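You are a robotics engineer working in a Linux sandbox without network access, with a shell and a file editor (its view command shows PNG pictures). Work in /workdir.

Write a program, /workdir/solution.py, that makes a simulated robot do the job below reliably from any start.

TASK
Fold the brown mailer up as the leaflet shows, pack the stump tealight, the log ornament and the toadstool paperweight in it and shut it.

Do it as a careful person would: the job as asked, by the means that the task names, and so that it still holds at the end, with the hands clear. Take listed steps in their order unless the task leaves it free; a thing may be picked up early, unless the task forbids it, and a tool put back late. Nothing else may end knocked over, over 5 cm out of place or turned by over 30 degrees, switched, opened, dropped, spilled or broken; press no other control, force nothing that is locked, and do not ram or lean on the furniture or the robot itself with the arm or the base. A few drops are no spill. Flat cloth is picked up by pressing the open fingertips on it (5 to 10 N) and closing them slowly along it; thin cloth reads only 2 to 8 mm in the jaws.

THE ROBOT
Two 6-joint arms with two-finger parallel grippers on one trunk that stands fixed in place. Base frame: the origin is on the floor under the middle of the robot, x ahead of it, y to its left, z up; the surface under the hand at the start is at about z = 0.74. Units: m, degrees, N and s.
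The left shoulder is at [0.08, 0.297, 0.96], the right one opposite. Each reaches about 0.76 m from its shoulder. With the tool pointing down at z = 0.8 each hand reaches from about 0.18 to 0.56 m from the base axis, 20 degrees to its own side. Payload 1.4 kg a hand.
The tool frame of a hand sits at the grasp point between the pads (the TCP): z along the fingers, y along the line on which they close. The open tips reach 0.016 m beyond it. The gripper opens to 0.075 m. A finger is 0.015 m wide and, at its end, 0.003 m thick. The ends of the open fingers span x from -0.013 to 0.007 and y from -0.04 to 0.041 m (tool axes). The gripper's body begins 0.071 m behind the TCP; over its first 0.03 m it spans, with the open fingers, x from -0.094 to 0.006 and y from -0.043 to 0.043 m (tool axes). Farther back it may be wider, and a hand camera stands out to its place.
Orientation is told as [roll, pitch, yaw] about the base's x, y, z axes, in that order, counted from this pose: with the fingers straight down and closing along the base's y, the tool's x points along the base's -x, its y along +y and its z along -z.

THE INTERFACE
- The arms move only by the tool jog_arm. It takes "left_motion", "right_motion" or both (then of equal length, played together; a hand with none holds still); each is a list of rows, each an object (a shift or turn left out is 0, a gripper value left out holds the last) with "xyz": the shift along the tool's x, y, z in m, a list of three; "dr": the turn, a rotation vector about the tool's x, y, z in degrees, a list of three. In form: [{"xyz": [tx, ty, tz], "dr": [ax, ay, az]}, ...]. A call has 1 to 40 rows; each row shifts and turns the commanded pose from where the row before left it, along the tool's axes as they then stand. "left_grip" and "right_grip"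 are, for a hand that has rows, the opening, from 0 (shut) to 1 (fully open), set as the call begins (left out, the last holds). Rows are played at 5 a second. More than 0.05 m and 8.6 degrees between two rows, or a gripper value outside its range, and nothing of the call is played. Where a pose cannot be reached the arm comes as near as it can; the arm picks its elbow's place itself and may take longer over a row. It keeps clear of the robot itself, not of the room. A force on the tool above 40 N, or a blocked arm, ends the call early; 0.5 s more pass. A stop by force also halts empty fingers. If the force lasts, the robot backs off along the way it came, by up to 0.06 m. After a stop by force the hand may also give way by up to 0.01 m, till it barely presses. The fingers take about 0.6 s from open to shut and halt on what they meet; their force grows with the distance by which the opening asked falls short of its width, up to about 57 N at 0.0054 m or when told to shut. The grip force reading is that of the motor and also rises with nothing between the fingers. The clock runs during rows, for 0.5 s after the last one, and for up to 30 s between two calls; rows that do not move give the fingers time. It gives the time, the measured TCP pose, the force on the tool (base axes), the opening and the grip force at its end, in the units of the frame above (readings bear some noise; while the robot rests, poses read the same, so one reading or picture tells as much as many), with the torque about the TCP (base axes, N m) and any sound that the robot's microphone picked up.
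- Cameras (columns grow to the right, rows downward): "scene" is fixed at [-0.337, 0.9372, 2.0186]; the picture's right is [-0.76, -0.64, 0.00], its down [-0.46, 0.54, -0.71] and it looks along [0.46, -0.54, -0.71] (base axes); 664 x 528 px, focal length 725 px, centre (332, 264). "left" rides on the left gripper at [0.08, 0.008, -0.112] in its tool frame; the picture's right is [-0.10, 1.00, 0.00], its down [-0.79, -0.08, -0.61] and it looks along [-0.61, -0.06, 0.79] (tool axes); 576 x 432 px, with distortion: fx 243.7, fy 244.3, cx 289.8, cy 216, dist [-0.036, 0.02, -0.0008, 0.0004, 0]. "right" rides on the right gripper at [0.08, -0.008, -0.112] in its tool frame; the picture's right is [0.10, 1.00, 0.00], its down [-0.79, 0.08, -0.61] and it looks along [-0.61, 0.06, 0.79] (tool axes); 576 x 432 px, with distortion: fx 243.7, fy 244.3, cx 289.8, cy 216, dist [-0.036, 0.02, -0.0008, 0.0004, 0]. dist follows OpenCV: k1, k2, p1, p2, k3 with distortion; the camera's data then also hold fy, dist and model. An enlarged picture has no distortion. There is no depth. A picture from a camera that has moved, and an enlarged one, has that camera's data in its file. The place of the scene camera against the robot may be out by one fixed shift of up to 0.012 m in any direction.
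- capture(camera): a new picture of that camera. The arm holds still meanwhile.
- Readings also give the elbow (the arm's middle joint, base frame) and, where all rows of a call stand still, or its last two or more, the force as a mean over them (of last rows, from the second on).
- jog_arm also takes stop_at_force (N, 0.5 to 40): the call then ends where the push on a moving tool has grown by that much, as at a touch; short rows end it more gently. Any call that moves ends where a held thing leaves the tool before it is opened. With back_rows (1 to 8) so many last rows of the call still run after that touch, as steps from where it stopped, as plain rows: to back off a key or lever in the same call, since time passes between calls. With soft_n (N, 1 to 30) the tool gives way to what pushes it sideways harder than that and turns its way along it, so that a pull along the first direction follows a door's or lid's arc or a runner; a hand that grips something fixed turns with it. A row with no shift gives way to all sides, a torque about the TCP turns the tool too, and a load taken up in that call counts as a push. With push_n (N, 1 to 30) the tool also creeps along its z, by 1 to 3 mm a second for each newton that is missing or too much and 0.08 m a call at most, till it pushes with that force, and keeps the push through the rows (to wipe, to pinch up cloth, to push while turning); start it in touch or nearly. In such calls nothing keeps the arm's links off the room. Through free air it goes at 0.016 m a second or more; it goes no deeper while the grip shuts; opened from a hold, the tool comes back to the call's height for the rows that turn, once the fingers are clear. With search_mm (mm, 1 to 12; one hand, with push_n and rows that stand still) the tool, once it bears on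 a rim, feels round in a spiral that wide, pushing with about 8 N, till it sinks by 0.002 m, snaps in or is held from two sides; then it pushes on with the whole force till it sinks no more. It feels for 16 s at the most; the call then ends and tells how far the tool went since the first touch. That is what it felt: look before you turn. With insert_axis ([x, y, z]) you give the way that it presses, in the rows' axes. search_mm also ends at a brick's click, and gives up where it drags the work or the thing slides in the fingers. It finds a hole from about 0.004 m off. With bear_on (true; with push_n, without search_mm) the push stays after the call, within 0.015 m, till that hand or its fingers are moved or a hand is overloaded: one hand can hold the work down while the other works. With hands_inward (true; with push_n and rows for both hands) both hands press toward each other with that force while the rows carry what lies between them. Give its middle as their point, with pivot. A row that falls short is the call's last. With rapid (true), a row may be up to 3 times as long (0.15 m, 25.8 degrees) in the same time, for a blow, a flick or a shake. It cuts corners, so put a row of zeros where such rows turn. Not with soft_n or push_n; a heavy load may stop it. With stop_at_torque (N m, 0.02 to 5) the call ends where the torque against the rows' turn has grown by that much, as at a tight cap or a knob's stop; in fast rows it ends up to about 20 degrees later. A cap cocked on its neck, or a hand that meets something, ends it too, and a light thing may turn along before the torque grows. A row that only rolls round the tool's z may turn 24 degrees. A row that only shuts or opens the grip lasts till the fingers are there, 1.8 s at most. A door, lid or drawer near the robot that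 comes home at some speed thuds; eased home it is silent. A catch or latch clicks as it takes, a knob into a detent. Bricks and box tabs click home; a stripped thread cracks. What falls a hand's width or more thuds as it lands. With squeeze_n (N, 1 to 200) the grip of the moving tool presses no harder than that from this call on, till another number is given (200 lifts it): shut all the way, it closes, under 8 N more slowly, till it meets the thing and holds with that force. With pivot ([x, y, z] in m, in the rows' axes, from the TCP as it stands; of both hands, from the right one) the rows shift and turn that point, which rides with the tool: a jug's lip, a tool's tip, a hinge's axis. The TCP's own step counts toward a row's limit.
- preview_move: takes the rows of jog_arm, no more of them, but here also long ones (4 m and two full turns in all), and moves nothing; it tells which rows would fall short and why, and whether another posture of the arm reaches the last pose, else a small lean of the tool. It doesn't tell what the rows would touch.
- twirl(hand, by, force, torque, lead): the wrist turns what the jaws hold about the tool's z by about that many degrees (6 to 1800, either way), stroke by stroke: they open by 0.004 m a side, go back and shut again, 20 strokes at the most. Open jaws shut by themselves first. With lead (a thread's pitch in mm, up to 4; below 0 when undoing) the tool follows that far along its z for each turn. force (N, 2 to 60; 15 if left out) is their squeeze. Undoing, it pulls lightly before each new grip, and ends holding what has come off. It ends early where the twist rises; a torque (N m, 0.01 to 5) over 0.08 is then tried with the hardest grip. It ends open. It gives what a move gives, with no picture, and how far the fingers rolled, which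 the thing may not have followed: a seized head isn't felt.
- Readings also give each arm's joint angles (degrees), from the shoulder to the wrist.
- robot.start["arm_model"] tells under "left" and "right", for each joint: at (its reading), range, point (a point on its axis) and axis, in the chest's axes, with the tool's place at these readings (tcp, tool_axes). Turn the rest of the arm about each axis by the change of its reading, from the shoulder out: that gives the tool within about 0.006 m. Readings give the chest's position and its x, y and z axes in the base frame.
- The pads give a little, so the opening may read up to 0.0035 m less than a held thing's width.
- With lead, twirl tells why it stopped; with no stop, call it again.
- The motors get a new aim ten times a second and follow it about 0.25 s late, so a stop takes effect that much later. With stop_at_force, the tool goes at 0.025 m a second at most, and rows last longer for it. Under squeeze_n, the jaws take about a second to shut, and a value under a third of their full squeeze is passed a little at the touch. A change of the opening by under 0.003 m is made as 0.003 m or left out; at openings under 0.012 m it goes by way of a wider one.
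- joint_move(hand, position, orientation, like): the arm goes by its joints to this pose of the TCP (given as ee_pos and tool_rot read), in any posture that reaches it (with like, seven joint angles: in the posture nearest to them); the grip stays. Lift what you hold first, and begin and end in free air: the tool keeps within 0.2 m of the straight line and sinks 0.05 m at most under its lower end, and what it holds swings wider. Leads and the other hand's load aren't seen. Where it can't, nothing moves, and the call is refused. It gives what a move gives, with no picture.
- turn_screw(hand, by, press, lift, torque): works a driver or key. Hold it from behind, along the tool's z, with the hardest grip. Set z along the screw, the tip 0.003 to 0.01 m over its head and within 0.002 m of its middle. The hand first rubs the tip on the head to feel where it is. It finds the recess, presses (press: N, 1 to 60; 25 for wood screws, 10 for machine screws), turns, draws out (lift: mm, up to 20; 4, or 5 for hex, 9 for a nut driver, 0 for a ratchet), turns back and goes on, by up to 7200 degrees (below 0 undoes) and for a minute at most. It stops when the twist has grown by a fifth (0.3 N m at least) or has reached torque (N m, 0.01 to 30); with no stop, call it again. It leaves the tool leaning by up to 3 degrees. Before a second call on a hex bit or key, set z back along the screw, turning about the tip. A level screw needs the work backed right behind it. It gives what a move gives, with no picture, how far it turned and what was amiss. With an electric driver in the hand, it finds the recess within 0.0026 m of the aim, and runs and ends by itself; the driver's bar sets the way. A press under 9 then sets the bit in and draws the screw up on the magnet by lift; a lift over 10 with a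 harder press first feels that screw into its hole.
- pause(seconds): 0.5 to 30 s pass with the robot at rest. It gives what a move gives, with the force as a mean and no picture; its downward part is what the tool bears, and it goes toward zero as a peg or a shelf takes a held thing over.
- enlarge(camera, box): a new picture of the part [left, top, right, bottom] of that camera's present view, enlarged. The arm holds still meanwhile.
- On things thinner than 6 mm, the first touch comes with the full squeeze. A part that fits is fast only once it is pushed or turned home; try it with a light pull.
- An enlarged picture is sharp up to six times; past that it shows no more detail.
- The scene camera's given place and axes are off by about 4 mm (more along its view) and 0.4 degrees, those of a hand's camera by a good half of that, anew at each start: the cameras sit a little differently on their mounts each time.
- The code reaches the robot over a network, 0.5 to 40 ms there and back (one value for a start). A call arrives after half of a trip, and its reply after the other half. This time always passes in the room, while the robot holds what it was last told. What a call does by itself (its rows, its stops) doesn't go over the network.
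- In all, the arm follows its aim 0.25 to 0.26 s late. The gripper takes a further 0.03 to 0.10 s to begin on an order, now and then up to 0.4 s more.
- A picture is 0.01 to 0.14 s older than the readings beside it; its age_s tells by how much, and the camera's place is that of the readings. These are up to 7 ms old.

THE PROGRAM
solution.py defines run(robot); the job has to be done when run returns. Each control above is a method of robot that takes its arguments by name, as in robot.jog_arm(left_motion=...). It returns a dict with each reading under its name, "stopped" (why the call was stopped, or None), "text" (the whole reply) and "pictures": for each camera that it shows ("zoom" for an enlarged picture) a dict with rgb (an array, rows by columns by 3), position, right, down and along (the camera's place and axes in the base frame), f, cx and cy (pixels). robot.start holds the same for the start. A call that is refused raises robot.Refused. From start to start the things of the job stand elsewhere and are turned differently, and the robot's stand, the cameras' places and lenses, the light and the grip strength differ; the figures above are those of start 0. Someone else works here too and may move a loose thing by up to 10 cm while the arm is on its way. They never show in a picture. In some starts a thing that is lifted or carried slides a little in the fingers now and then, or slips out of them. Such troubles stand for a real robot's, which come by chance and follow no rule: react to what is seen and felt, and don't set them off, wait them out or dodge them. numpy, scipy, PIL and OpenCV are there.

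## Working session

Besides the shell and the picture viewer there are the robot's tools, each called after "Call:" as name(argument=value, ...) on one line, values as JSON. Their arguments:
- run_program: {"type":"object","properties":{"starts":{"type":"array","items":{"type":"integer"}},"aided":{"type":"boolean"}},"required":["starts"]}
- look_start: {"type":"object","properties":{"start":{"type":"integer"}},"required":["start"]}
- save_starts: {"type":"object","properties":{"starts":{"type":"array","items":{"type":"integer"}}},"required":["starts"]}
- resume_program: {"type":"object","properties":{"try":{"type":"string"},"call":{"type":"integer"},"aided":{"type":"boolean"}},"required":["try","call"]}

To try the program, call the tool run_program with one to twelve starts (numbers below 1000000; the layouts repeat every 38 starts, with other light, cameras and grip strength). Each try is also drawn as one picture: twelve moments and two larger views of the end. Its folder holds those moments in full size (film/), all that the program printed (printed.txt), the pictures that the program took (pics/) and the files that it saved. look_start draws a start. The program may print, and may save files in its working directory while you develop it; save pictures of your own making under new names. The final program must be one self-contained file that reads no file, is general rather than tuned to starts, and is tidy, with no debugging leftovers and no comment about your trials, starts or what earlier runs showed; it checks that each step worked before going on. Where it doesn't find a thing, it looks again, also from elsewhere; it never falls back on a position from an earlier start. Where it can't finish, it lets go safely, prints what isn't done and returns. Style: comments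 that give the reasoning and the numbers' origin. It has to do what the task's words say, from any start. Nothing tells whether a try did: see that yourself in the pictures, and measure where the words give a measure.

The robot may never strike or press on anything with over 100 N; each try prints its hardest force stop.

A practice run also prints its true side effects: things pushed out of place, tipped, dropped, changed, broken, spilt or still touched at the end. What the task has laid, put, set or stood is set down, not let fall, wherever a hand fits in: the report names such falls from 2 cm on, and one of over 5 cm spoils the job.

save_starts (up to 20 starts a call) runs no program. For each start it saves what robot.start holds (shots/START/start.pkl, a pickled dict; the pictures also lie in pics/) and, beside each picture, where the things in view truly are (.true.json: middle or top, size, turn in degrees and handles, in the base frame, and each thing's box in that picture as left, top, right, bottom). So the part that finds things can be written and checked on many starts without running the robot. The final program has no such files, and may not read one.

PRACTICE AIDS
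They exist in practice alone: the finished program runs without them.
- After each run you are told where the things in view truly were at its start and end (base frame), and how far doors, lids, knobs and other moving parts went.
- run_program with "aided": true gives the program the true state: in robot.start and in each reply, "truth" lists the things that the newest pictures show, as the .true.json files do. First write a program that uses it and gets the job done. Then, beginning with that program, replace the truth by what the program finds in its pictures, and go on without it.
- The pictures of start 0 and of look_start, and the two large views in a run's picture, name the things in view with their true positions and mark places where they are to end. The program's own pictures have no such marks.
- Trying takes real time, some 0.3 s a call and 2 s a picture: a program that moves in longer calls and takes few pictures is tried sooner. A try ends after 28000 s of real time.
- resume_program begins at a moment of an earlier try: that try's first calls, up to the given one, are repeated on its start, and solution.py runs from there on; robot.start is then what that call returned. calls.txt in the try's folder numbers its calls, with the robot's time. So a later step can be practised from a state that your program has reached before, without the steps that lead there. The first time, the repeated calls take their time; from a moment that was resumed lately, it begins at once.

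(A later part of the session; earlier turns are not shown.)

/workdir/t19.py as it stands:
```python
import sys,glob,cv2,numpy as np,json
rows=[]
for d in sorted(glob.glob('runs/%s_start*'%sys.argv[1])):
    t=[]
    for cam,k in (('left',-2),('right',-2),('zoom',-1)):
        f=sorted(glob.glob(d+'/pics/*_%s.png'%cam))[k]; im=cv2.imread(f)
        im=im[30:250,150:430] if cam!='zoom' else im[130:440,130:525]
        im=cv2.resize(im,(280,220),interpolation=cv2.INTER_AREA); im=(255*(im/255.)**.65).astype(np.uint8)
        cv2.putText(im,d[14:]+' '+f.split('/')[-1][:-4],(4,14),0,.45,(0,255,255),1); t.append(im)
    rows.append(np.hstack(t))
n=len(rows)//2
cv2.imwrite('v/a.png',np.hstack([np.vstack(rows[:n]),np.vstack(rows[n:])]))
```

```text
truly, parts that move: brown mailer back wall turns from 90 (shut) to 0 (open) degrees: -0 at the start, -0 to 158.6 on the way, 91.1 at the end; brown mailer front wall turns from 90 (shut) to 0 (open) degrees: 0 at the start, -1.3 to 143.8 on the way, 89.3 at the end; brown mailer right outer wall turns from 90 (shut) to 0 (open) degrees: -0 at the start, -0 to 93.5 on the way, 89.5 at the end; brown mailer right back ear turns from 90 (shut) to 0 (open) degrees: 0 at the start, -69.2 to 170.8 on the way, 89.5 at the end; brown mailer left inner wall turns from 90 (shut) to 0 (open) degrees: 0 at the start, -0.4 to 111.6 on the way, 85.7 at the end; brown mailer left outer wall turns from 90 (shut) to 0 (open) degrees: -0 at the start, -0 to 92.2 on the way, 89.5 at the end; brown mailer left back ear turns from 90 (shut) to 0 (open) degrees: 0 at the start, -69.2 to 172 on the way, 89.5 at the end; brown mailer lid turns from 90 (shut) to 0 (open) degrees: -0 at the start, -39.9 to 91.4 on the way, 91.4 at the end
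Done: the mailer is folded, packed and shut.

start 1060: the program ran to its end; ended at 734 s after 518 calls; force stops 0; side effects: none; picture: runs/075_start1060/film.png
truly, at the start (base frame, m): brown mailer middle [0.386, -0.025, 0.741], turned 74.0 degrees; stump tealight middle [0.261, 0.418, 0.75], turned -98.0 degrees; brown mailer inside top [0.382, -0.024, 0.743], turned 74.0 degrees; log ornament middle [0.481, 0.246, 0.75], turned 140.0 degrees; toadstool paperweight middle [0.308, -0.333, 0.75], turned 98.0 degrees; brown mailer left back ear middle [0.276, -0.113, 0.741], turned to 0.0 degrees (shut 90.0, open 0.0); brown mailer left outer wall middle [0.353, -0.144, 0.741], turned to -0.0 degrees (shut 90.0, open 0.0); brown mailer left wall top middle [0.344, -0.175, 0.741], turned to 0.0 degrees (shut 90.0, open 0.0); brown mailer left inner wall middle [0.335, -0.206, 0.741], turned to 0.0 degrees (shut 90.0, open 0.0); brown mailer back wall middle [0.305, -0.003, 0.741], turned to -0.0 degrees (shut 90.0, open 0.0); brown mailer left lid wing middle [0.198, -0.081, 0.741], turned to 0.0 degrees (shut 90.0, open 0.0); brown mailer left front ear middle [0.435, -0.157, 0.741], turned to -0.0 degrees (shut 90.0, open 0.0); brown mailer lid middle [0.226, 0.019, 0.741], turned to -0.0 degrees (shut 90.0, open 0.0); brown mailer front wall middle [0.466, -0.047, 0.741], turned to 0.0 degrees (shut 90.0, open 0.0); brown mailer right back ear middle [0.337, 0.106, 0.741], turned to 0.0 degrees (shut 90.0, open 0.0); brown mailer right lid wing middle [0.254, 0.119, 0.741], turned to 0.0 degrees (shut 90.0, open 0.0)
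truly, at the end (base frame, m): brown mailer right wall top middle [0.434, -0.101, 0.8], turned to 93.3 degrees (shut 90.0, open 0.0); brown mailer left wall top middle [0.429, 0.079, 0.8], turned to 93.6 degrees (shut 90.0, open 0.0); brown mailer right outer wall middle [0.434, -0.104, 0.771], turned to 89.5 degrees (shut 90.0, open 0.0); brown mailer left outer wall middle [0.428, 0.083, 0.771], turned to 89.5 degrees (shut 90.0, open 0.0); brown mailer right lid wing middle [0.435, -0.091, 0.777], turned to 95.9 degrees (shut 90.0, open 0.0); brown mailer right inner wall middle [0.434, -0.097, 0.771], turned to 86.0 degrees (shut 90.0, open 0.0); brown mailer left lid wing middle [0.43, 0.069, 0.777], turned to 94.8 degrees (shut 90.0, open 0.0); brown mailer left inner wall middle [0.429, 0.075, 0.771], turned to 85.7 degrees (shut 90.0, open 0.0); brown mailer lid middle [0.432, -0.011, 0.798], turned to 91.4 degrees (shut 90.0, open 0.0); brown mailer front wall middle [0.377, -0.013, 0.771], turned to 89.3 degrees (shut 90.0, open 0.0); brown mailer tuck flap middle [0.38, -0.012, 0.77], turned to 88.1 degrees (shut 90.0, open 0.0); brown mailer back wall middle [0.485, -0.009, 0.771], turned to 91.1 degrees (shut 90.0, open 0.0); mailer leaflet middle [0.696, -0.061, 0.873], turned -88.0 degrees
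truly, parts that move: brown mailer left back ear turns from 90 (shut) to 0 (open) degrees: 0 at the start, -72.7 to 172 on the way, 89.5 at the end; brown mailer left outer wall turns from 90 (shut) to 0 (open) degrees: -0 at the start, -0 to 93.5 on the way, 89.5 at the end; brown mailer left wall top turns from 90 (shut) to 0 (open) degrees: 0 at the start, -0.7 to 98.7 on the way, 93.6 at the end; brown mailer left inner wall turns from 90 (shut) to 0 (open) degrees: 0 at the start, -0.3 to 110.5 on the way, 85.7 at the end; brown mailer back wall turns from 90 (shut) to 0 (open) degrees: -0 at the start, -0 to 159.6 on the way, 91.1 at the end; brown mailer left lid wing turns from 90 (shut) to 0 (open) degrees: 0 at the start, 0 to 172 on the way, 94.8 at the end; brown mailer left front ear turns from 90 (shut) to 0 (open) degrees: -0 at the start, -30.7 to 172 on the way, 89.5 at the end; brown mailer lid turns from 90 (shut) to 0 (open) degrees: -0 at the start, -40.4 to 91.4 on the way, 91.4 at the end
Done: the mailer is folded, packed and shut.

start 1061: the program ran to its end; ended at 720 s after 504 calls; force stops 0; side effects: none; picture: runs/075_start1061/film.png
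truly, at the start (base frame, m): brown mailer middle [0.392, 0.073, 0.741], turned -35.0 degrees; stump tealight middle [0.305, 0.376, 0.75], turned -89.0 degrees; brown mailer inside top [0.395, 0.077, 0.743], turned -35.0 degrees; log ornament middle [0.355, 0.514, 0.75], turned -166.0 degrees; toadstool paperweight middle [0.296, -0.272, 0.75], turned -147.0 degrees; brown mailer left inner wall middle [0.239, 0.182, 0.741], turned to 0.0 degrees (shut 90.0, open 0.0); brown mailer left back ear middle [0.347, 0.206, 0.741], turned to 0.0 degrees (shut 90.0, open 0.0); brown mailer left wall top middle [0.265, 0.163, 0.741], turned to 0.0 degrees (shut 90.0, open 0.0); brown mailer left lid wing middle [0.404, 0.269, 0.741], turned to 0.0 degrees (shut 90.0, open 0.0); brown mailer left outer wall middle [0.292, 0.144, 0.741], turned to -0.0 degrees (shut 90.0, open 0.0); resin scale middle [0.33, -0.67, 0.887], turned -90.0 degrees; brown mailer left front ear middle [0.252, 0.072, 0.741], turned to -0.0 degrees (shut 90.0, open 0.0); brown mailer back wall middle [0.441, 0.142, 0.741], turned to -0.0 degrees (shut 90.0, open 0.0); brown mailer lid middle [0.488, 0.209, 0.741], turned to -0.0 degrees (shut 90.0, open 0.0); brown mailer tuck flap middle [0.533, 0.272, 0.741], turned to -0.0 degrees (shut 90.0, open 0.0); brown mailer front wall middle [0.344, 0.005, 0.741], turned to 0.0 degrees (shut 90.0, open 0.0)
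truly, at the end (base frame, m): brown mailer right wall top middle [0.433, -0.099, 0.8], turned to 93.1 degrees (shut 90.0, open 0.0); brown mailer left wall top middle [0.431, 0.082, 0.8], turned to 93.5 degrees (shut 90.0, open 0.0); brown mailer right outer wall middle [0.433, -0.102, 0.771], turned to 89.5 degrees (shut 90.0, open 0.0); brown mailer right lid wing middle [0.434, -0.089, 0.777], turned to 94.6 degrees (shut 90.0, open 0.0); brown mailer left outer wall middle [0.431, 0.085, 0.771], turned to 89.5 degrees (shut 90.0, open 0.0); brown mailer right inner wall middle [0.433, -0.095, 0.771], turned to 86.2 degrees (shut 90.0, open 0.0); brown mailer left lid wing middle [0.432, 0.072, 0.777], turned to 94.9 degrees (shut 90.0, open 0.0); brown mailer left inner wall middle [0.431, 0.078, 0.771], turned to 85.8 degrees (shut 90.0, open 0.0); brown mailer lid middle [0.433, -0.009, 0.798], turned to 91.4 degrees (shut 90.0, open 0.0); brown mailer front wall middle [0.378, -0.009, 0.771], turned to 89.3 degrees (shut 90.0, open 0.0); brown mailer tuck flap middle [0.381, -0.009, 0.77], turned to 88.2 degrees (shut 90.0, open 0.0); brown mailer back wall middle [0.486, -0.008, 0.771], turned to 91.1 degrees (shut 90.0, open 0.0); mailer leaflet middle [0.71, 0.078, 0.873], turned -93.0 degrees
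truly, parts that move: brown mailer left inner wall turns from 90 (shut) to 0 (open) degrees: 0 at the start, 0 to 110.1 on the way, 85.8 at the end; brown mailer left back ear turns from 90 (shut) to 0 (open) degrees: 0 at the start, -72.3 to 172 on the way, 89.5 at the end; brown mailer left wall top turns from 90 (shut) to 0 (open) degrees: 0 at the start, -4.5 to 99.2 on the way, 93.5 at the end; brown mailer left lid wing turns from 90 (shut) to 0 (open) degrees: 0 at the start, 0 to 172 on the way, 94.9 at the end; brown mailer left outer wall turns from 90 (shut) to 0 (open) degrees: -0 at the start, -0 to 96.6 on the way, 89.5 at the end; brown mailer left front ear turns from 90 (shut) to 0 (open) degrees: -0 at the start, -22.5 to 172 on the way, 89.5 at the end; brown mailer back wall turns from 90 (shut) to 0 (open) degrees: -0 at the start, -0 to 159.5 on the way, 91.1 at the end; brown mailer lid turns from 90 (shut) to 0 (open) degrees: -0 at the start, -36.4 to 91.4 on the way, 91.4 at the end
Done: the mailer is folded, packed and shut.

start 1062: the program ran to its end; ended at 747 s after 531 calls; force stops 0; side effects: none; picture: runs/075_start1062/film.png
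truly, at the start (base frame, m): brown mailer middle [0.349, -0.084, 0.741], turned -101.0 degrees; stump tealight middle [0.309, 0.179, 0.75], turned 81.0 degrees; brown mailer inside top [0.353, -0.084, 0.743], turned -101.0 degrees; log ornament middle [0.49, 0.219, 0.75], turned -157.0 degrees; toadstool paperweight middle [0.407, -0.386, 0.75], turned -55.0 degrees; brown mailer left inner wall middle [0.386, 0.101, 0.741], turned to 0.0 degrees (shut 90.0, open 0.0); brown mailer left wall top middle [0.379, 0.069, 0.741], turned to 0.0 degrees (shut 90.0, open 0.0); brown mailer left front ear middle [0.291, 0.044, 0.741], turned to -0.0 degrees (shut 90.0, open 0.0); brown mailer left outer wall middle [0.373, 0.037, 0.741], turned to -0.0 degrees (shut 90.0, open 0.0); brown mailer left back ear middle [0.452, 0.012, 0.741], turned to 0.0 degrees (shut 90.0, open 0.0); brown mailer right outer wall middle [0.325, -0.204, 0.741], turned to -0.0 degrees (shut 90.0, open 0.0); brown mailer right front ear middle [0.247, -0.179, 0.741], turned to -0.0 degrees (shut 90.0, open 0.0); brown mailer front wall middle [0.268, -0.067, 0.741], turned to 0.0 degrees (shut 90.0, open 0.0); brown mailer right wall top middle [0.319, -0.236, 0.741], turned to 0.0 degrees (shut 90.0, open 0.0); brown mailer right inner wall middle [0.313, -0.268, 0.741], turned to 0.0 degrees (shut 90.0, open 0.0); brown mailer right back ear middle [0.408, -0.211, 0.741], turned to 0.0 degrees (shut 90.0, open 0.0)
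truly, at the end (base frame, m): brown mailer right wall top middle [0.448, -0.091, 0.8], turned to 93.2 degrees (shut 90.0, open 0.0); brown mailer left wall top middle [0.442, 0.089, 0.8], turned to 93.6 degrees (shut 90.0, open 0.0); brown mailer right outer wall middle [0.448, -0.094, 0.771], turned to 89.5 degrees (shut 90.0, open 0.0); brown mailer left outer wall middle [0.442, 0.093, 0.771], turned to 89.5 degrees (shut 90.0, open 0.0); brown mailer right lid wing middle [0.448, -0.081, 0.777], turned to 94.7 degrees (shut 90.0, open 0.0); brown mailer right inner wall middle [0.448, -0.087, 0.771], turned to 86.1 degrees (shut 90.0, open 0.0); brown mailer left lid wing middle [0.443, 0.079, 0.777], turned to 94.8 degrees (shut 90.0, open 0.0); brown mailer left inner wall middle [0.442, 0.086, 0.771], turned to 85.7 degrees (shut 90.0, open 0.0); brown mailer lid middle [0.445, -0.001, 0.798], turned to 91.4 degrees (shut 90.0, open 0.0); brown mailer front wall middle [0.391, -0.002, 0.771], turned to 89.2 degrees (shut 90.0, open 0.0); brown mailer tuck flap middle [0.394, -0.002, 0.77], turned to 88.2 degrees (shut 90.0, open 0.0); brown mailer back wall middle [0.498, 0.001, 0.771], turned to 91.1 degrees (shut 90.0, open 0.0); mailer leaflet middle [0.801, -0.183, 0.873], turned -96.0 degrees
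truly, parts that move: brown mailer left inner wall turns from 90 (shut) to 0 (open) degrees: 0 at the start, 0 to 111.1 on the way, 85.7 at the end; brown mailer left wall top turns from 90 (shut) to 0 (open) degrees: 0 at the start, -0.2 to 99.1 on the way, 93.6 at the end; brown mailer left front ear turns from 90 (shut) to 0 (open) degrees: -0 at the start, -21.1 to 166.1 on the way, 89.5 at the end; brown mailer left outer wall turns from 90 (shut) to 0 (open) degrees: -0 at the start, -0 to 95.9 on the way, 89.5 at the end; brown mailer left back ear turns from 90 (shut) to 0 (open) degrees: 0 at the start, -70.4 to 172 on the way, 89.5 at the end; brown mailer right outer wall turns from 90 (shut) to 0 (open) degrees: -0 at the start, -0 to 96.7 on the way, 89.5 at the end; brown mailer right front ear turns from 90 (shut) to 0 (open) degrees: -0 at the start, -21.1 to 172 on the way, 89.5 at the end; brown mailer front wall turns from 90 (shut) to 0 (open) degrees: 0 at the start, -0.1 to 144.9 on the way, 89.2 at the end
Done: the mailer is folded, packed and shut.

start 1063: the program ran to its end; ended at 792 s after 535 calls; force stops 0; side effects: none; picture: runs/075_start1063/film.png
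truly, at the start (base frame, m): brown mailer middle [0.472, 0.135, 0.741], turned -149.0 degrees; stump tealight middle [0.623, 0.387, 0.75], turned -166.0 degrees; brown mailer inside top [0.474, 0.131, 0.743], turned -149.0 degrees; log ornament middle [0.358, 0.314, 0.75], turned -39.0 degrees; toadstool paperweight middle [0.476, -0.168, 0.75], turned -41.0 degrees; brown mailer right inner wall middle [0.311, 0.038, 0.741], turned to 0.0 degrees (shut 90.0, open 0.0); brown mailer right wall top middle [0.339, 0.055, 0.741], turned to 0.0 degrees (shut 90.0, open 0.0); brown mailer right outer wall middle [0.367, 0.072, 0.741], turned to -0.0 degrees (shut 90.0, open 0.0); brown mailer right front ear middle [0.333, 0.147, 0.741], turned to -0.0 degrees (shut 90.0, open 0.0); brown mailer right back ear middle [0.417, 0.006, 0.741], turned to 0.0 degrees (shut 90.0, open 0.0); brown mailer front wall middle [0.43, 0.206, 0.741], turned to 0.0 degrees (shut 90.0, open 0.0); brown mailer right lid wing middle [0.468, -0.061, 0.741], turned to 0.0 degrees (shut 90.0, open 0.0); brown mailer left front ear middle [0.528, 0.263, 0.741], turned to -0.0 degrees (shut 90.0, open 0.0); brown mailer back wall middle [0.515, 0.063, 0.741], turned to -0.0 degrees (shut 90.0, open 0.0); brown mailer left outer wall middle [0.578, 0.198, 0.741], turned to -0.0 degrees (shut 90.0, open 0.0); brown mailer lid middle [0.557, -0.007, 0.741], turned to -0.0 degrees (shut 90.0, open 0.0)
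truly, at the end (base frame, m): brown mailer left wall top middle [0.425, 0.085, 0.8], turned to 93.4 degrees (shut 90.0, open 0.0); brown mailer right wall top middle [0.427, -0.096, 0.801], turned to 90.3 degrees (shut 90.0, open 0.0); brown mailer left outer wall middle [0.425, 0.088, 0.771], turned to 89.5 degrees (shut 90.0, open 0.0); brown mailer right outer wall middle [0.427, -0.099, 0.771], turned to 89.5 degrees (shut 90.0, open 0.0); brown mailer left lid wing middle [0.426, 0.075, 0.777], turned to 95.1 degrees (shut 90.0, open 0.0); brown mailer left inner wall middle [0.425, 0.081, 0.771], turned to 85.9 degrees (shut 90.0, open 0.0); brown mailer right lid wing middle [0.428, -0.086, 0.777], turned to 94.7 degrees (shut 90.0, open 0.0); brown mailer right inner wall middle [0.427, -0.092, 0.771], turned to 89.0 degrees (shut 90.0, open 0.0); brown mailer lid middle [0.427, -0.005, 0.798], turned to 91.4 degrees (shut 90.0, open 0.0); brown mailer front wall middle [0.372, -0.006, 0.771], turned to 89.3 degrees (shut 90.0, open 0.0); brown mailer tuck flap middle [0.375, -0.006, 0.77], turned to 88.2 degrees (shut 90.0, open 0.0); brown mailer back wall middle [0.48, -0.005, 0.771], turned to 91.1 degrees (shut 90.0, open 0.0)
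truly, parts that move: brown mailer right inner wall turns from 90 (shut) to 0 (open) degrees: 0 at the start, -0.3 to 113 on the way, 89 at the end; brown mailer right wall top turns from 90 (shut) to 0 (open) degrees: 0 at the start, -0.4 to 92.5 on the way, 90.3 at the end; brown mailer right outer wall turns from 90 (shut) to 0 (open) degrees: -0 at the start, -0 to 90.4 on the way, 89.5 at the end; brown mailer right front ear turns from 90 (shut) to 0 (open) degrees: -0 at the start, -31.5 to 172 on the way, 89.5 at the end; brown mailer right back ear turns from 90 (shut) to 0 (open) degrees: 0 at the start, -53.9 to 161.6 on the way, 89.5 at the end; brown mailer front wall turns from 90 (shut) to 0 (open) degrees: 0 at the start, -0.1 to 148.2 on the way, 89.3 at the end; brown mailer right lid wing turns from 90 (shut) to 0 (open) degrees: 0 at the start, 0 to 172 on the way, 94.7 at the end; brown mailer left front ear turns from 90 (shut) to 0 (open) degrees: -0 at the start, -31.5 to 172 on the way, 89.5 at the end
Done: the mailer is folded, packed and shut.

start 1064: the program ran to its end; ended at 690 s after 471 calls; force stops 0; side effects: none; picture: runs/075_start1064/film.png
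truly, at the start (base frame, m): brown mailer middle [0.444, 0.121, 0.741], turned -66.0 degrees; stump tealight middle [0.555, 0.38, 0.75], turned -37.0 degrees; brown mailer inside top [0.448, 0.122, 0.743], turned -66.0 degrees; log ornament middle [0.369, 0.401, 0.75], turned -105.0 degrees; toadstool paperweight middle [0.46, -0.317, 0.75], turned 6.0 degrees; brown mailer left inner wall middle [0.368, 0.292, 0.741], turned to 0.0 degrees (shut 90.0, open 0.0); brown mailer left wall top middle [0.381, 0.263, 0.741], turned to 0.0 degrees (shut 90.0, open 0.0); brown mailer left outer wall middle [0.394, 0.233, 0.741], turned to -0.0 degrees (shut 90.0, open 0.0); brown mailer left back ear middle [0.473, 0.258, 0.741], turned to 0.0 degrees (shut 90.0, open 0.0); brown mailer left front ear middle [0.323, 0.191, 0.741], turned to -0.0 degrees (shut 90.0, open 0.0); brown mailer right front ear middle [0.416, -0.017, 0.741], turned to -0.0 degrees (shut 90.0, open 0.0); brown mailer front wall middle [0.368, 0.087, 0.741], turned to 0.0 degrees (shut 90.0, open 0.0); brown mailer left lid wing middle [0.554, 0.283, 0.741], turned to 0.0 degrees (shut 90.0, open 0.0); brown mailer back wall middle [0.521, 0.155, 0.741], turned to -0.0 degrees (shut 90.0, open 0.0); brown mailer right outer wall middle [0.495, 0.008, 0.741], turned to -0.0 degrees (shut 90.0, open 0.0); brown mailer right wall top middle [0.508, -0.022, 0.741], turned to 0.0 degrees (shut 90.0, open 0.0)
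truly, at the end (base frame, m): brown mailer right wall top middle [0.421, -0.081, 0.8], turned to 92.9 degrees (shut 90.0, open 0.0); brown mailer left wall top middle [0.421, 0.099, 0.8], turned to 93.5 degrees (shut 90.0, open 0.0); brown mailer right outer wall middle [0.421, -0.085, 0.771], turned to 89.5 degrees (shut 90.0, open 0.0); brown mailer left outer wall middle [0.421, 0.102, 0.771], turned to 89.5 degrees (shut 90.0, open 0.0); brown mailer right lid wing middle [0.422, -0.071, 0.777], turned to 94.9 degrees (shut 90.0, open 0.0); brown mailer right inner wall middle [0.421, -0.078, 0.771], turned to 86.4 degrees (shut 90.0, open 0.0); brown mailer left lid wing middle [0.422, 0.089, 0.777], turned to 95.0 degrees (shut 90.0, open 0.0); brown mailer left inner wall middle [0.421, 0.095, 0.771], turned to 85.8 degrees (shut 90.0, open 0.0); brown mailer lid middle [0.421, 0.009, 0.798], turned to 91.4 degrees (shut 90.0, open 0.0); brown mailer front wall middle [0.367, 0.009, 0.771], turned to 89.3 degrees (shut 90.0, open 0.0); brown mailer tuck flap middle [0.37, 0.009, 0.77], turned to 88.2 degrees (shut 90.0, open 0.0); brown mailer back wall middle [0.474, 0.009, 0.771], turned to 91.1 degrees (shut 90.0, open 0.0)
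truly, parts that move: brown mailer left inner wall turns from 90 (shut) to 0 (open) degrees: 0 at the start, 0 to 111.9 on the way, 85.8 at the end; brown mailer left wall top turns from 90 (shut) to 0 (open) degrees: 0 at the start, -0.1 to 99.1 on the way, 93.5 at the end; brown mailer left outer wall turns from 90 (shut) to 0 (open) degrees: -0 at the start, -0 to 93.7 on the way, 89.5 at the end; brown mailer left back ear turns from 90 (shut) to 0 (open) degrees: 0 at the start, -70.5 to 172 on the way, 89.5 at the end; brown mailer left front ear turns from 90 (shut) to 0 (open) degrees: -0 at the start, -37.9 to 172 on the way, 89.5 at the end; brown mailer right front ear turns from 90 (shut) to 0 (open) degrees: -0 at the start, -37.9 to 172 on the way, 89.5 at the end; brown mailer front wall turns from 90 (shut) to 0 (open) degrees: 0 at the start, -0.1 to 149.8 on the way, 89.3 at the end; brown mailer left lid wing turns from 90 (shut) to 0 (open) degrees: 0 at the start, 0 to 172 on the way, 95 at the end
Done: the mailer is folded, packed and shut.

start 1065: the program ran to its end; ended at 706 s after 491 calls; force stops 0; side effects: none; picture: runs/075_start1065/film.png
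truly, at the start (base frame, m): brown mailer middle [0.456, 0.078, 0.741], turned -111.0 degrees; stump tealight middle [0.373, 0.433, 0.75], turned 106.0 degrees; brown mailer inside top [0.46, 0.076, 0.743], turned -111.0 degrees; log ornament middle [0.462, 0.455, 0.75], turned 41.0 degrees; toadstool paperweight middle [0.452, -0.186, 0.75], turned -81.0 degrees; brown mailer right front ear middle [0.338, 0.002, 0.741], turned to -0.0 degrees (shut 90.0, open 0.0); brown mailer right wall top middle [0.399, -0.067, 0.741], turned to 0.0 degrees (shut 90.0, open 0.0); brown mailer right outer wall middle [0.411, -0.037, 0.741], turned to -0.0 degrees (shut 90.0, open 0.0); brown mailer right inner wall middle [0.387, -0.097, 0.741], turned to 0.0 degrees (shut 90.0, open 0.0); brown mailer front wall middle [0.378, 0.108, 0.741], turned to -0.0 degrees (shut 90.0, open 0.0); brown mailer right back ear middle [0.491, -0.058, 0.741], turned to 0.0 degrees (shut 90.0, open 0.0); brown mailer back wall middle [0.534, 0.047, 0.741], turned to -0.0 degrees (shut 90.0, open 0.0); brown mailer left front ear middle [0.421, 0.214, 0.741], turned to -0.0 degrees (shut 90.0, open 0.0); brown mailer right lid wing middle [0.572, -0.079, 0.741], turned to 0.0 degrees (shut 90.0, open 0.0); brown mailer left outer wall middle [0.501, 0.192, 0.741], turned to -0.0 degrees (shut 90.0, open 0.0); brown mailer lid middle [0.61, 0.017, 0.741], turned to -0.0 degrees (shut 90.0, open 0.0)
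truly, at the end (base frame, m): brown mailer right wall top middle [0.437, -0.098, 0.8], turned to 92.9 degrees (shut 90.0, open 0.0); brown mailer left wall top middle [0.425, 0.082, 0.8], turned to 93.4 degrees (shut 90.0, open 0.0); brown mailer right outer wall middle [0.437, -0.101, 0.771], turned to 89.5 degrees (shut 90.0, open 0.0); brown mailer left outer wall middle [0.425, 0.085, 0.771], turned to 89.5 degrees (shut 90.0, open 0.0); brown mailer right lid wing middle [0.437, -0.088, 0.777], turned to 94.5 degrees (shut 90.0, open 0.0); brown mailer right inner wall middle [0.437, -0.094, 0.771], turned to 86.4 degrees (shut 90.0, open 0.0); brown mailer left lid wing middle [0.427, 0.072, 0.777], turned to 94.8 degrees (shut 90.0, open 0.0); brown mailer left inner wall middle [0.425, 0.078, 0.771], turned to 85.9 degrees (shut 90.0, open 0.0); brown mailer lid middle [0.431, -0.008, 0.798], turned to 91.4 degrees (shut 90.0, open 0.0); brown mailer front wall middle [0.377, -0.011, 0.771], turned to 89.3 degrees (shut 90.0, open 0.0); brown mailer tuck flap middle [0.38, -0.011, 0.77], turned to 88.2 degrees (shut 90.0, open 0.0); brown mailer back wall middle [0.484, -0.004, 0.771], turned to 91.1 degrees (shut 90.0, open 0.0)
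truly, parts that move: brown mailer right front ear turns from 90 (shut) to 0 (open) degrees: -0 at the start, -34.4 to 172 on the way, 89.5 at the end; brown mailer right wall top turns from 90 (shut) to 0 (open) degrees: 0 at the start, 0 to 95 on the way, 92.9 at the end; brown mailer right outer wall turns from 90 (shut) to 0 (open) degrees: -0 at the start, -0.1 to 94.7 on the way, 89.5 at the end; brown mailer right inner wall turns from 90 (shut) to 0 (open) degrees: 0 at the start, 0 to 111.6 on the way, 86.4 at the end; brown mailer front wall turns from 90 (shut) to 0 (open) degrees: -0 at the start, -0.1 to 149.2 on the way, 89.3 at the end; brown mailer right back ear turns from 90 (shut) to 0 (open) degrees: 0 at the start, -59.2 to 162.1 on the way, 89.5 at the end; brown mailer back wall turns from 90 (shut) to 0 (open) degrees: -0 at the start, -0 to 155.4 on the way, 91.1 at the end; brown mailer left front ear turns from 90 (shut) to 0 (open) degrees: -0 at the start, -34.4 to 172 on the way, 89.5 at the end
Done: the mailer is folded, packed and shut.

start 1066: the program ran to its end; ended at 759 s after 536 calls; force stops 0; side effects: none; picture: runs/075_start1066/film.png
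truly, at the start (base frame, m): brown mailer middle [0.539, -0.048, 0.741], turned 108.0 degrees; stump tealight middle [0.37, 0.099, 0.75], turned -112.0 degrees; brown mailer inside top [0.536, -0.05, 0.743], turned 108.0 degrees; log ornament middle [0.362, 0.329, 0.75], turned 146.0 degrees; toadstool paperweight middle [0.458, -0.311, 0.75], turned -73.0 degrees; brown mailer tuck flap middle [0.308, -0.123, 0.741], turned to -0.0 degrees (shut 90.0, open 0.0); brown mailer lid middle [0.382, -0.099, 0.741], turned to -0.0 degrees (shut 90.0, open 0.0); brown mailer right lid wing middle [0.35, -0.001, 0.741], turned to 0.0 degrees (shut 90.0, open 0.0); brown mailer left lid wing middle [0.413, -0.198, 0.741], turned to 0.0 degrees (shut 90.0, open 0.0); brown mailer back wall middle [0.46, -0.074, 0.741], turned to -0.0 degrees (shut 90.0, open 0.0); brown mailer right back ear middle [0.426, 0.035, 0.741], turned to 0.0 degrees (shut 90.0, open 0.0); brown mailer right inner wall middle [0.482, 0.131, 0.741], turned to 0.0 degrees (shut 90.0, open 0.0); brown mailer right wall top middle [0.492, 0.1, 0.741], turned to 0.0 degrees (shut 90.0, open 0.0); brown mailer left back ear middle [0.496, -0.182, 0.741], turned to 0.0 degrees (shut 90.0, open 0.0); brown mailer right outer wall middle [0.502, 0.069, 0.741], turned to -0.0 degrees (shut 90.0, open 0.0); brown mailer left outer wall middle [0.577, -0.165, 0.741], turned to -0.0 degrees (shut 90.0, open 0.0)
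truly, at the end (base frame, m): brown mailer right wall top middle [0.415, -0.094, 0.8], turned to 93.1 degrees (shut 90.0, open 0.0); brown mailer left wall top middle [0.418, 0.087, 0.8], turned to 93.4 degrees (shut 90.0, open 0.0); brown mailer right outer wall middle [0.415, -0.097, 0.771], turned to 89.5 degrees (shut 90.0, open 0.0); brown mailer right lid wing middle [0.416, -0.084, 0.777], turned to 95.0 degrees (shut 90.0, open 0.0); brown mailer right inner wall middle [0.415, -0.09, 0.771], turned to 86.2 degrees (shut 90.0, open 0.0); brown mailer left outer wall middle [0.418, 0.09, 0.771], turned to 89.5 degrees (shut 90.0, open 0.0); brown mailer left lid wing middle [0.419, 0.077, 0.777], turned to 94.4 degrees (shut 90.0, open 0.0); brown mailer left inner wall middle [0.418, 0.083, 0.771], turned to 85.9 degrees (shut 90.0, open 0.0); brown mailer lid middle [0.417, -0.004, 0.798], turned to 91.4 degrees (shut 90.0, open 0.0); brown mailer front wall middle [0.362, -0.003, 0.771], turned to 89.3 degrees (shut 90.0, open 0.0); brown mailer tuck flap middle [0.365, -0.003, 0.77], turned to 88.2 degrees (shut 90.0, open 0.0); brown mailer back wall middle [0.47, -0.005, 0.771], turned to 91.1 degrees (shut 90.0, open 0.0)
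truly, parts that move: brown mailer tuck flap turns from 90 (shut) to 0 (open) degrees: -0 at the start, -0 to 127.3 on the way, 88.2 at the end; brown mailer lid turns from 90 (shut) to 0 (open) degrees: -0 at the start, -37.6 to 91.4 on the way, 91.4 at the end; brown mailer right lid wing turns from 90 (shut) to 0 (open) degrees: 0 at the start, 0 to 172 on the way, 95 at the end; brown mailer left lid wing turns from 90 (shut) to 0 (open) degrees: 0 at the start, 0 to 172 on the way, 94.4 at the end; brown mailer back wall turns from 90 (shut) to 0 (open) degrees: -0 at the start, -0.1 to 155.9 on the way, 91.1 at the end; brown mailer right back ear turns from 90 (shut) to 0 (open) degrees: 0 at the start, -59.5 to 163.5 on the way, 89.5 at the end; brown mailer right inner wall turns from 90 (shut) to 0 (open) degrees: 0 at the start, 0 to 111.2 on the way, 86.2 at the end; brown mailer right wall top turns from 90 (shut) to 0 (open) degrees: 0 at the start, 0 to 94.9 on the way, 93.1 at the end
Done: the mailer is folded, packed and shut.

start 1067: the program ran to its end; ended at 817 s after 563 calls; force stops 1, the hardest at 40 N; side effects: none; picture: runs/075_start1067/film.png
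truly, at the start (base frame, m): brown mailer middle [0.379, -0.12, 0.741], turned -118.0 degrees; stump tealight middle [0.267, 0.058, 0.75], turned 12.0 degrees; brown mailer inside top [0.383, -0.122, 0.743], turned -118.0 degrees; log ornament middle [0.314, 0.325, 0.75], turned 37.0 degrees; toadstool paperweight middle [0.33, -0.46, 0.75], turned -46.0 degrees; brown mailer right wall top middle [0.306, -0.257, 0.741], turned to 0.0 degrees (shut 90.0, open 0.0); brown mailer right inner wall middle [0.29, -0.286, 0.741], turned to 0.0 degrees (shut 90.0, open 0.0); brown mailer right back ear middle [0.398, -0.259, 0.741], turned to 0.0 degrees (shut 90.0, open 0.0); brown mailer right outer wall middle [0.321, -0.228, 0.741], turned to -0.0 degrees (shut 90.0, open 0.0); brown mailer left front ear middle [0.361, 0.019, 0.741], turned to -0.0 degrees (shut 90.0, open 0.0); brown mailer right lid wing middle [0.477, -0.29, 0.741], turned to 0.0 degrees (shut 90.0, open 0.0); brown mailer front wall middle [0.306, -0.081, 0.741], turned to 0.0 degrees (shut 90.0, open 0.0); brown mailer right front ear middle [0.253, -0.181, 0.741], turned to -0.0 degrees (shut 90.0, open 0.0); brown mailer back wall middle [0.453, -0.16, 0.741], turned to -0.0 degrees (shut 90.0, open 0.0); brown mailer left outer wall middle [0.437, -0.012, 0.741], turned to -0.0 degrees (shut 90.0, open 0.0); brown mailer left wall top middle [0.453, 0.017, 0.741], turned to 0.0 degrees (shut 90.0, open 0.0)
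truly, at the end (base frame, m): brown mailer right wall top middle [0.43, -0.096, 0.8], turned to 92.6 degrees (shut 90.0, open 0.0); brown mailer left wall top middle [0.429, 0.084, 0.8], turned to 93.7 degrees (shut 90.0, open 0.0); brown mailer right outer wall middle [0.43, -0.099, 0.771], turned to 89.5 degrees (shut 90.0, open 0.0); brown mailer left outer wall middle [0.429, 0.088, 0.771], turned to 89.5 degrees (shut 90.0, open 0.0); brown mailer right lid wing middle [0.431, -0.086, 0.777], turned to 95.3 degrees (shut 90.0, open 0.0); brown mailer right inner wall middle [0.43, -0.092, 0.771], turned to 86.7 degrees (shut 90.0, open 0.0); brown mailer left lid wing middle [0.43, 0.074, 0.777], turned to 94.5 degrees (shut 90.0, open 0.0); brown mailer left inner wall middle [0.429, 0.08, 0.771], turned to 85.6 degrees (shut 90.0, open 0.0); brown mailer lid middle [0.43, -0.006, 0.798], turned to 91.4 degrees (shut 90.0, open 0.0); brown mailer front wall middle [0.375, -0.006, 0.771], turned to 89.3 degrees (shut 90.0, open 0.0); brown mailer tuck flap middle [0.378, -0.006, 0.77], turned to 88.2 degrees (shut 90.0, open 0.0); brown mailer back wall middle [0.483, -0.006, 0.771], turned to 91.1 degrees (shut 90.0, open 0.0); mailer leaflet middle [0.709, 0.077, 0.873], turned -77.0 degrees
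truly, parts that move: brown mailer right wall top turns from 90 (shut) to 0 (open) degrees: 0 at the start, -7.6 to 98 on the way, 92.6 at the end; brown mailer right inner wall turns from 90 (shut) to 0 (open) degrees: 0 at the start, -0.6 to 111.6 on the way, 86.7 at the end; brown mailer right back ear turns from 90 (shut) to 0 (open) degrees: 0 at the start, -65.5 to 171.9 on the way, 89.5 at the end; brown mailer right outer wall turns from 90 (shut) to 0 (open) degrees: -0 at the start, -0 to 93.9 on the way, 89.5 at the end; brown mailer left front ear turns from 90 (shut) to 0 (open) degrees: -0 at the start, -17.6 to 172 on the way, 89.5 at the end; brown mailer right lid wing turns from 90 (shut) to 0 (open) degrees: 0 at the start, 0 to 172 on the way, 95.3 at the end; brown mailer front wall turns from 90 (shut) to 0 (open) degrees: 0 at the start, -0.6 to 143.3 on the way, 89.3 at the end; brown mailer right front ear turns from 90 (shut) to 0 (open) degrees: -0 at the start, -17.6 to 172 on the way, 89.5 at the end
Done: the mailer is folded, packed and shut.

start 1068: the program ran to its end; ended at 719 s after 509 calls; force stops 0; side effects: none; picture: runs/075_start1068/film.png
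truly, at the start (base frame, m): brown mailer middle [0.323, 0.084, 0.741], turned -30.0 degrees; stump tealight middle [0.328, 0.38, 0.75], turned 110.0 degrees; brown mailer inside top [0.325, 0.088, 0.743], turned -30.0 degrees; log ornament middle [0.243, 0.308, 0.75], turned 117.0 degrees; toadstool paperweight middle [0.321, -0.295, 0.75], turned -4.0 degrees; brown mailer front wall middle [0.281, 0.013, 0.741], turned to 0.0 degrees (shut 90.0, open 0.0); brown mailer right front ear middle [0.38, -0.044, 0.741], turned to -0.0 degrees (shut 90.0, open 0.0); brown mailer left front ear middle [0.184, 0.071, 0.741], turned to -0.0 degrees (shut 90.0, open 0.0); brown mailer left lid wing middle [0.317, 0.28, 0.741], turned to 0.0 degrees (shut 90.0, open 0.0); brown mailer left back ear middle [0.266, 0.213, 0.741], turned to 0.0 degrees (shut 90.0, open 0.0); brown mailer right outer wall middle [0.429, 0.022, 0.741], turned to -0.0 degrees (shut 90.0, open 0.0); brown mailer left outer wall middle [0.217, 0.146, 0.741], turned to -0.0 degrees (shut 90.0, open 0.0); brown mailer lid middle [0.407, 0.227, 0.741], turned to -0.0 degrees (shut 90.0, open 0.0); brown mailer right wall top middle [0.458, 0.006, 0.741], turned to 0.0 degrees (shut 90.0, open 0.0); brown mailer tuck flap middle [0.446, 0.295, 0.741], turned to -0.0 degrees (shut 90.0, open 0.0); brown mailer back wall middle [0.365, 0.157, 0.741], turned to -0.0 degrees (shut 90.0, open 0.0)
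truly, at the end (base frame, m): brown mailer right wall top middle [0.421, -0.096, 0.8], turned to 93.0 degrees (shut 90.0, open 0.0); brown mailer left wall top middle [0.421, 0.085, 0.8], turned to 93.4 degrees (shut 90.0, open 0.0); brown mailer right outer wall middle [0.421, -0.099, 0.771], turned to 89.5 degrees (shut 90.0, open 0.0); brown mailer left outer wall middle [0.421, 0.088, 0.771], turned to 89.5 degrees (shut 90.0, open 0.0); brown mailer right lid wing middle [0.422, -0.086, 0.777], turned to 94.4 degrees (shut 90.0, open 0.0); brown mailer right inner wall middle [0.421, -0.092, 0.771], turned to 86.3 degrees (shut 90.0, open 0.0); brown mailer left lid wing middle [0.422, 0.074, 0.777], turned to 95.5 degrees (shut 90.0, open 0.0); brown mailer left inner wall middle [0.421, 0.081, 0.771], turned to 85.9 degrees (shut 90.0, open 0.0); brown mailer lid middle [0.422, -0.005, 0.798], turned to 91.4 degrees (shut 90.0, open 0.0); brown mailer front wall middle [0.367, -0.006, 0.771], turned to 89.3 degrees (shut 90.0, open 0.0); brown mailer tuck flap middle [0.37, -0.006, 0.77], turned to 88.1 degrees (shut 90.0, open 0.0); brown mailer back wall middle [0.475, -0.005, 0.771], turned to 91.1 degrees (shut 90.0, open 0.0); mailer leaflet middle [0.682, -0.04, 0.873], turned -96.0 degrees
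truly, parts that move: brown mailer front wall turns from 90 (shut) to 0 (open) degrees: 0 at the start, -0.9 to 142.9 on the way, 89.3 at the end; brown mailer right front ear turns from 90 (shut) to 0 (open) degrees: -0 at the start, -16.5 to 172 on the way, 89.5 at the end; brown mailer left front ear turns from 90 (shut) to 0 (open) degrees: -0 at the start, -16.5 to 172 on the way, 89.5 at the end; brown mailer left lid wing turns from 90 (shut) to 0 (open) degrees: 0 at the start, 0 to 172 on the way, 95.5 at the end; brown mailer left back ear turns from 90 (shut) to 0 (open) degrees: 0 at the start, -71.5 to 172 on the way, 89.5 at the end; brown mailer right outer wall turns from 90 (shut) to 0 (open) degrees: -0 at the start, -0 to 93.9 on the way, 89.5 at the end; brown mailer left outer wall turns from 90 (shut) to 0 (open) degrees: -0 at the start, -0 to 93.3 on the way, 89.5 at the end; brown mailer lid turns from 90 (shut) to 0 (open) degrees: -0 at the start, -34.7 to 91.4 on the way, 91.4 at the end
Done: the mailer is folded, packed and shut.
```

```bash
cd /workdir; python3 t19.py 075; cmp solution.py final_074.py && cmp solution.py runs/075_start1068/solution.py && echo same; grep -v "jog_arm\|capture\|enlarge" runs/075_start1067/calls.txt | tr '\n' ';'; echo; grep -nE "open\(|import |print\(|pickle|truth|imwrite|start [0-9]|run [0-9]" solution.py; head -30 solution.py
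```

```text
same
1 1.3 s joint_move;2 2.0 s joint_move;121 121.3 s joint_move;125 125.2 s joint_move;144 148.8 s joint_move;148 152.7 s joint_move;318 452.6 s joint_move;319 453.4 s joint_move;323 457.8 s joint_move;
13:from contextlib import contextmanager, suppress
14:from functools import partial
16:import cv2
17:import numpy as np
18:from scipy.ndimage import gaussian_filter1d, map_coordinates
19:from scipy.spatial import cKDTree
2119:        print('Done: the mailer is folded, packed and shut.')
2122:        print(f'Could not {failure}.' if isinstance(failure, Failed) else 'A move was stopped or refused.')
2123:        print('Not done:', ', '.join(left.values()))
"""Fold the brown mailer as its leaflet shows, pack the three things in it and shut it.

The order is the leaflet's: front and back walls, the four ears, the outer walls, the inner walls
till their tabs click, then the contents, the lid's wings, the tuck flap and the lid. One hand
holds the mailer while the other bends a crease.

The program carries a model of the blank, with its place and all its crease angles, and fits it to
the pictures. That tells how each step came out, and it also measures by how much the soft arms
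lie off their readings. A step that has not worked is tried again.

Lengths are in mm and angles in degrees everywhere but at the robot's interface.
"""
from contextlib import contextmanager, suppress
from functools import partial

import cv2
import numpy as np
from scipy.ndimage import gaussian_filter1d, map_coordinates
from scipy.spatial import cKDTree

# ------------------------------------------------------------------ rotations

UP = np.array([0., 0., 1.])
DOWNWARD = np.diag([-1., 1., -1.])      # the tool's axes at roll = pitch = yaw = 0


def turn(vector):
    """Rotation matrix of a rotation vector."""
    return cv2.Rodrigues(np.radians(np.asarray(vector, float)))[0]
```

View /workdir/v/a.png

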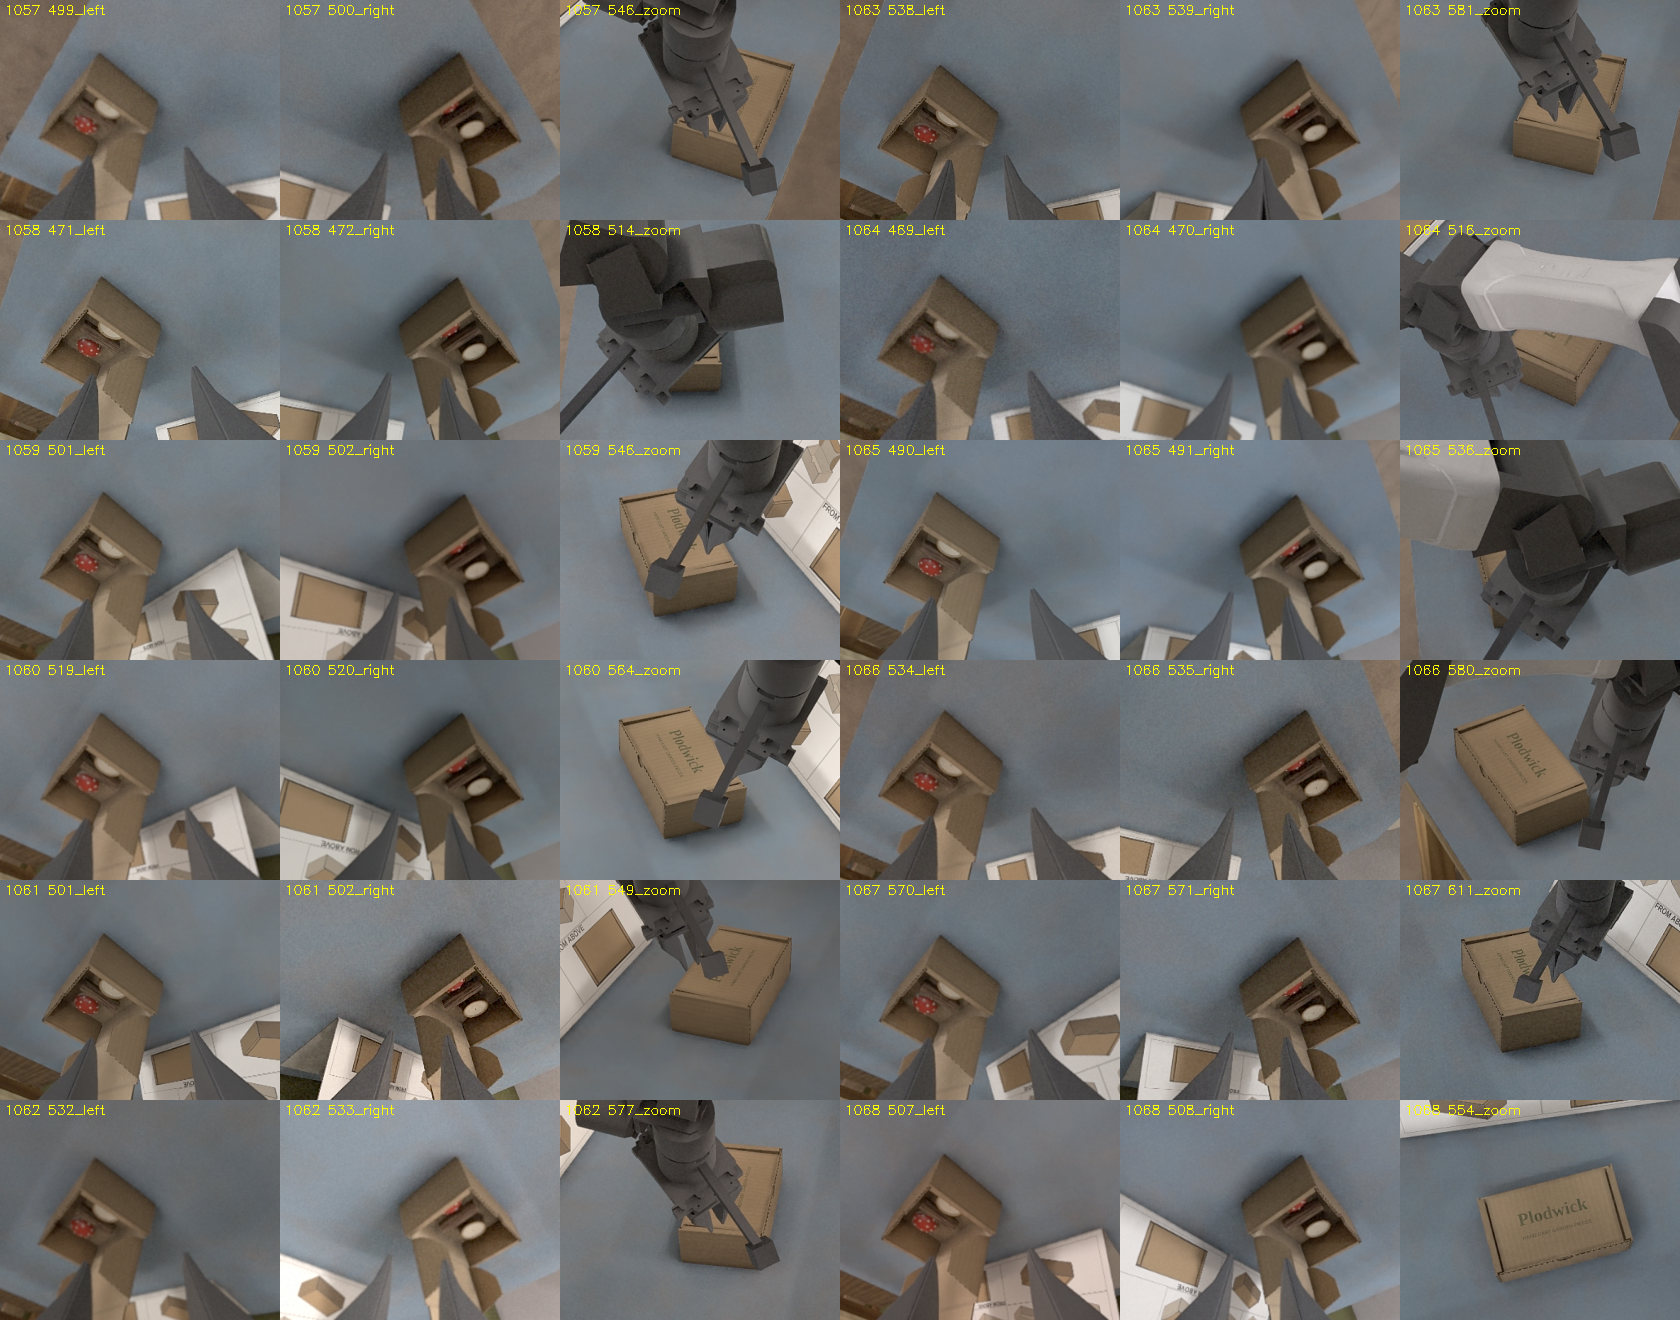

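```bash
cd /workdir; ls runs | head -12 | tr '\n' ' '; echo; for d in $(ls -d runs/* | head -12); do echo "$d lines=$(wc -l < $d/solution.py) truth=$(grep -c truth $d/solution.py) calls=$(wc -l < $d/calls.txt)"; done; echo; for d in runs/*; do if ! grep -q "truth" $d/solution.py 2>/dev/null; then echo -n "$(basename $d) "; fi; done; echo; grep -L "^Done" runs/06[289]_*/printed.txt runs/07[45]_*/printed.txt
```

```text
003_start2 004_start20 005_start20 006_start20 007_start20 008_start20 009_start20 009_start22 010_start20 010_start22 010_start8 011_start22 
runs/003_start2 lines=10 truth=1 calls=6
runs/004_start20 lines=73 truth=3 calls=45
runs/005_start20 lines=97 truth=2 calls=41
runs/006_start20 lines=102 truth=2 calls=29
runs/007_start20 lines=99 truth=2 calls=28
runs/008_start20 lines=104 truth=2 calls=38
runs/009_start20 lines=123 truth=2 calls=9
runs/009_start22 lines=123 truth=2 calls=9
runs/010_start20 lines=130 truth=2 calls=88
runs/010_start22 lines=130 truth=2 calls=88
runs/010_start8 lines=130 truth=2 calls=88
runs/011_start22 lines=759 truth=2 calls=46

062_start1001 062_start1002 062_start1003 062_start1004 062_start1005 062_start1006 062_start1007 062_start1008 062_start1009 062_start1010 062_start1011 062_start1012 068_start1023 068_start1024 068_start1025 068_start1026 068_start1027 068_start1028 068_start1029 068_start1030 068_start1031 068_start1032 068_start1033 068_start1034 069_start1035 069_start1036 069_start1037 069_start1038 069_start1039 069_start1040 069_start1041 069_start1042 069_start1043 069_start1044 069_start1045 069_start1046 074_start1034 074_start1044 074_start1047 074_start1048 074_start1049 074_start1050 074_start1051 074_start1052 074_start1053 074_start1054 074_start1055 074_start1056 075_start1057 075_start1058 075_start1059 075_start1060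 075_start1061 075_start1062 075_start1063 075_start1064 075_start1065 075_start1066 075_start1067 075_start1068 
runs/062_start1005/printed.txt
runs/069_start1044/printed.txt
```

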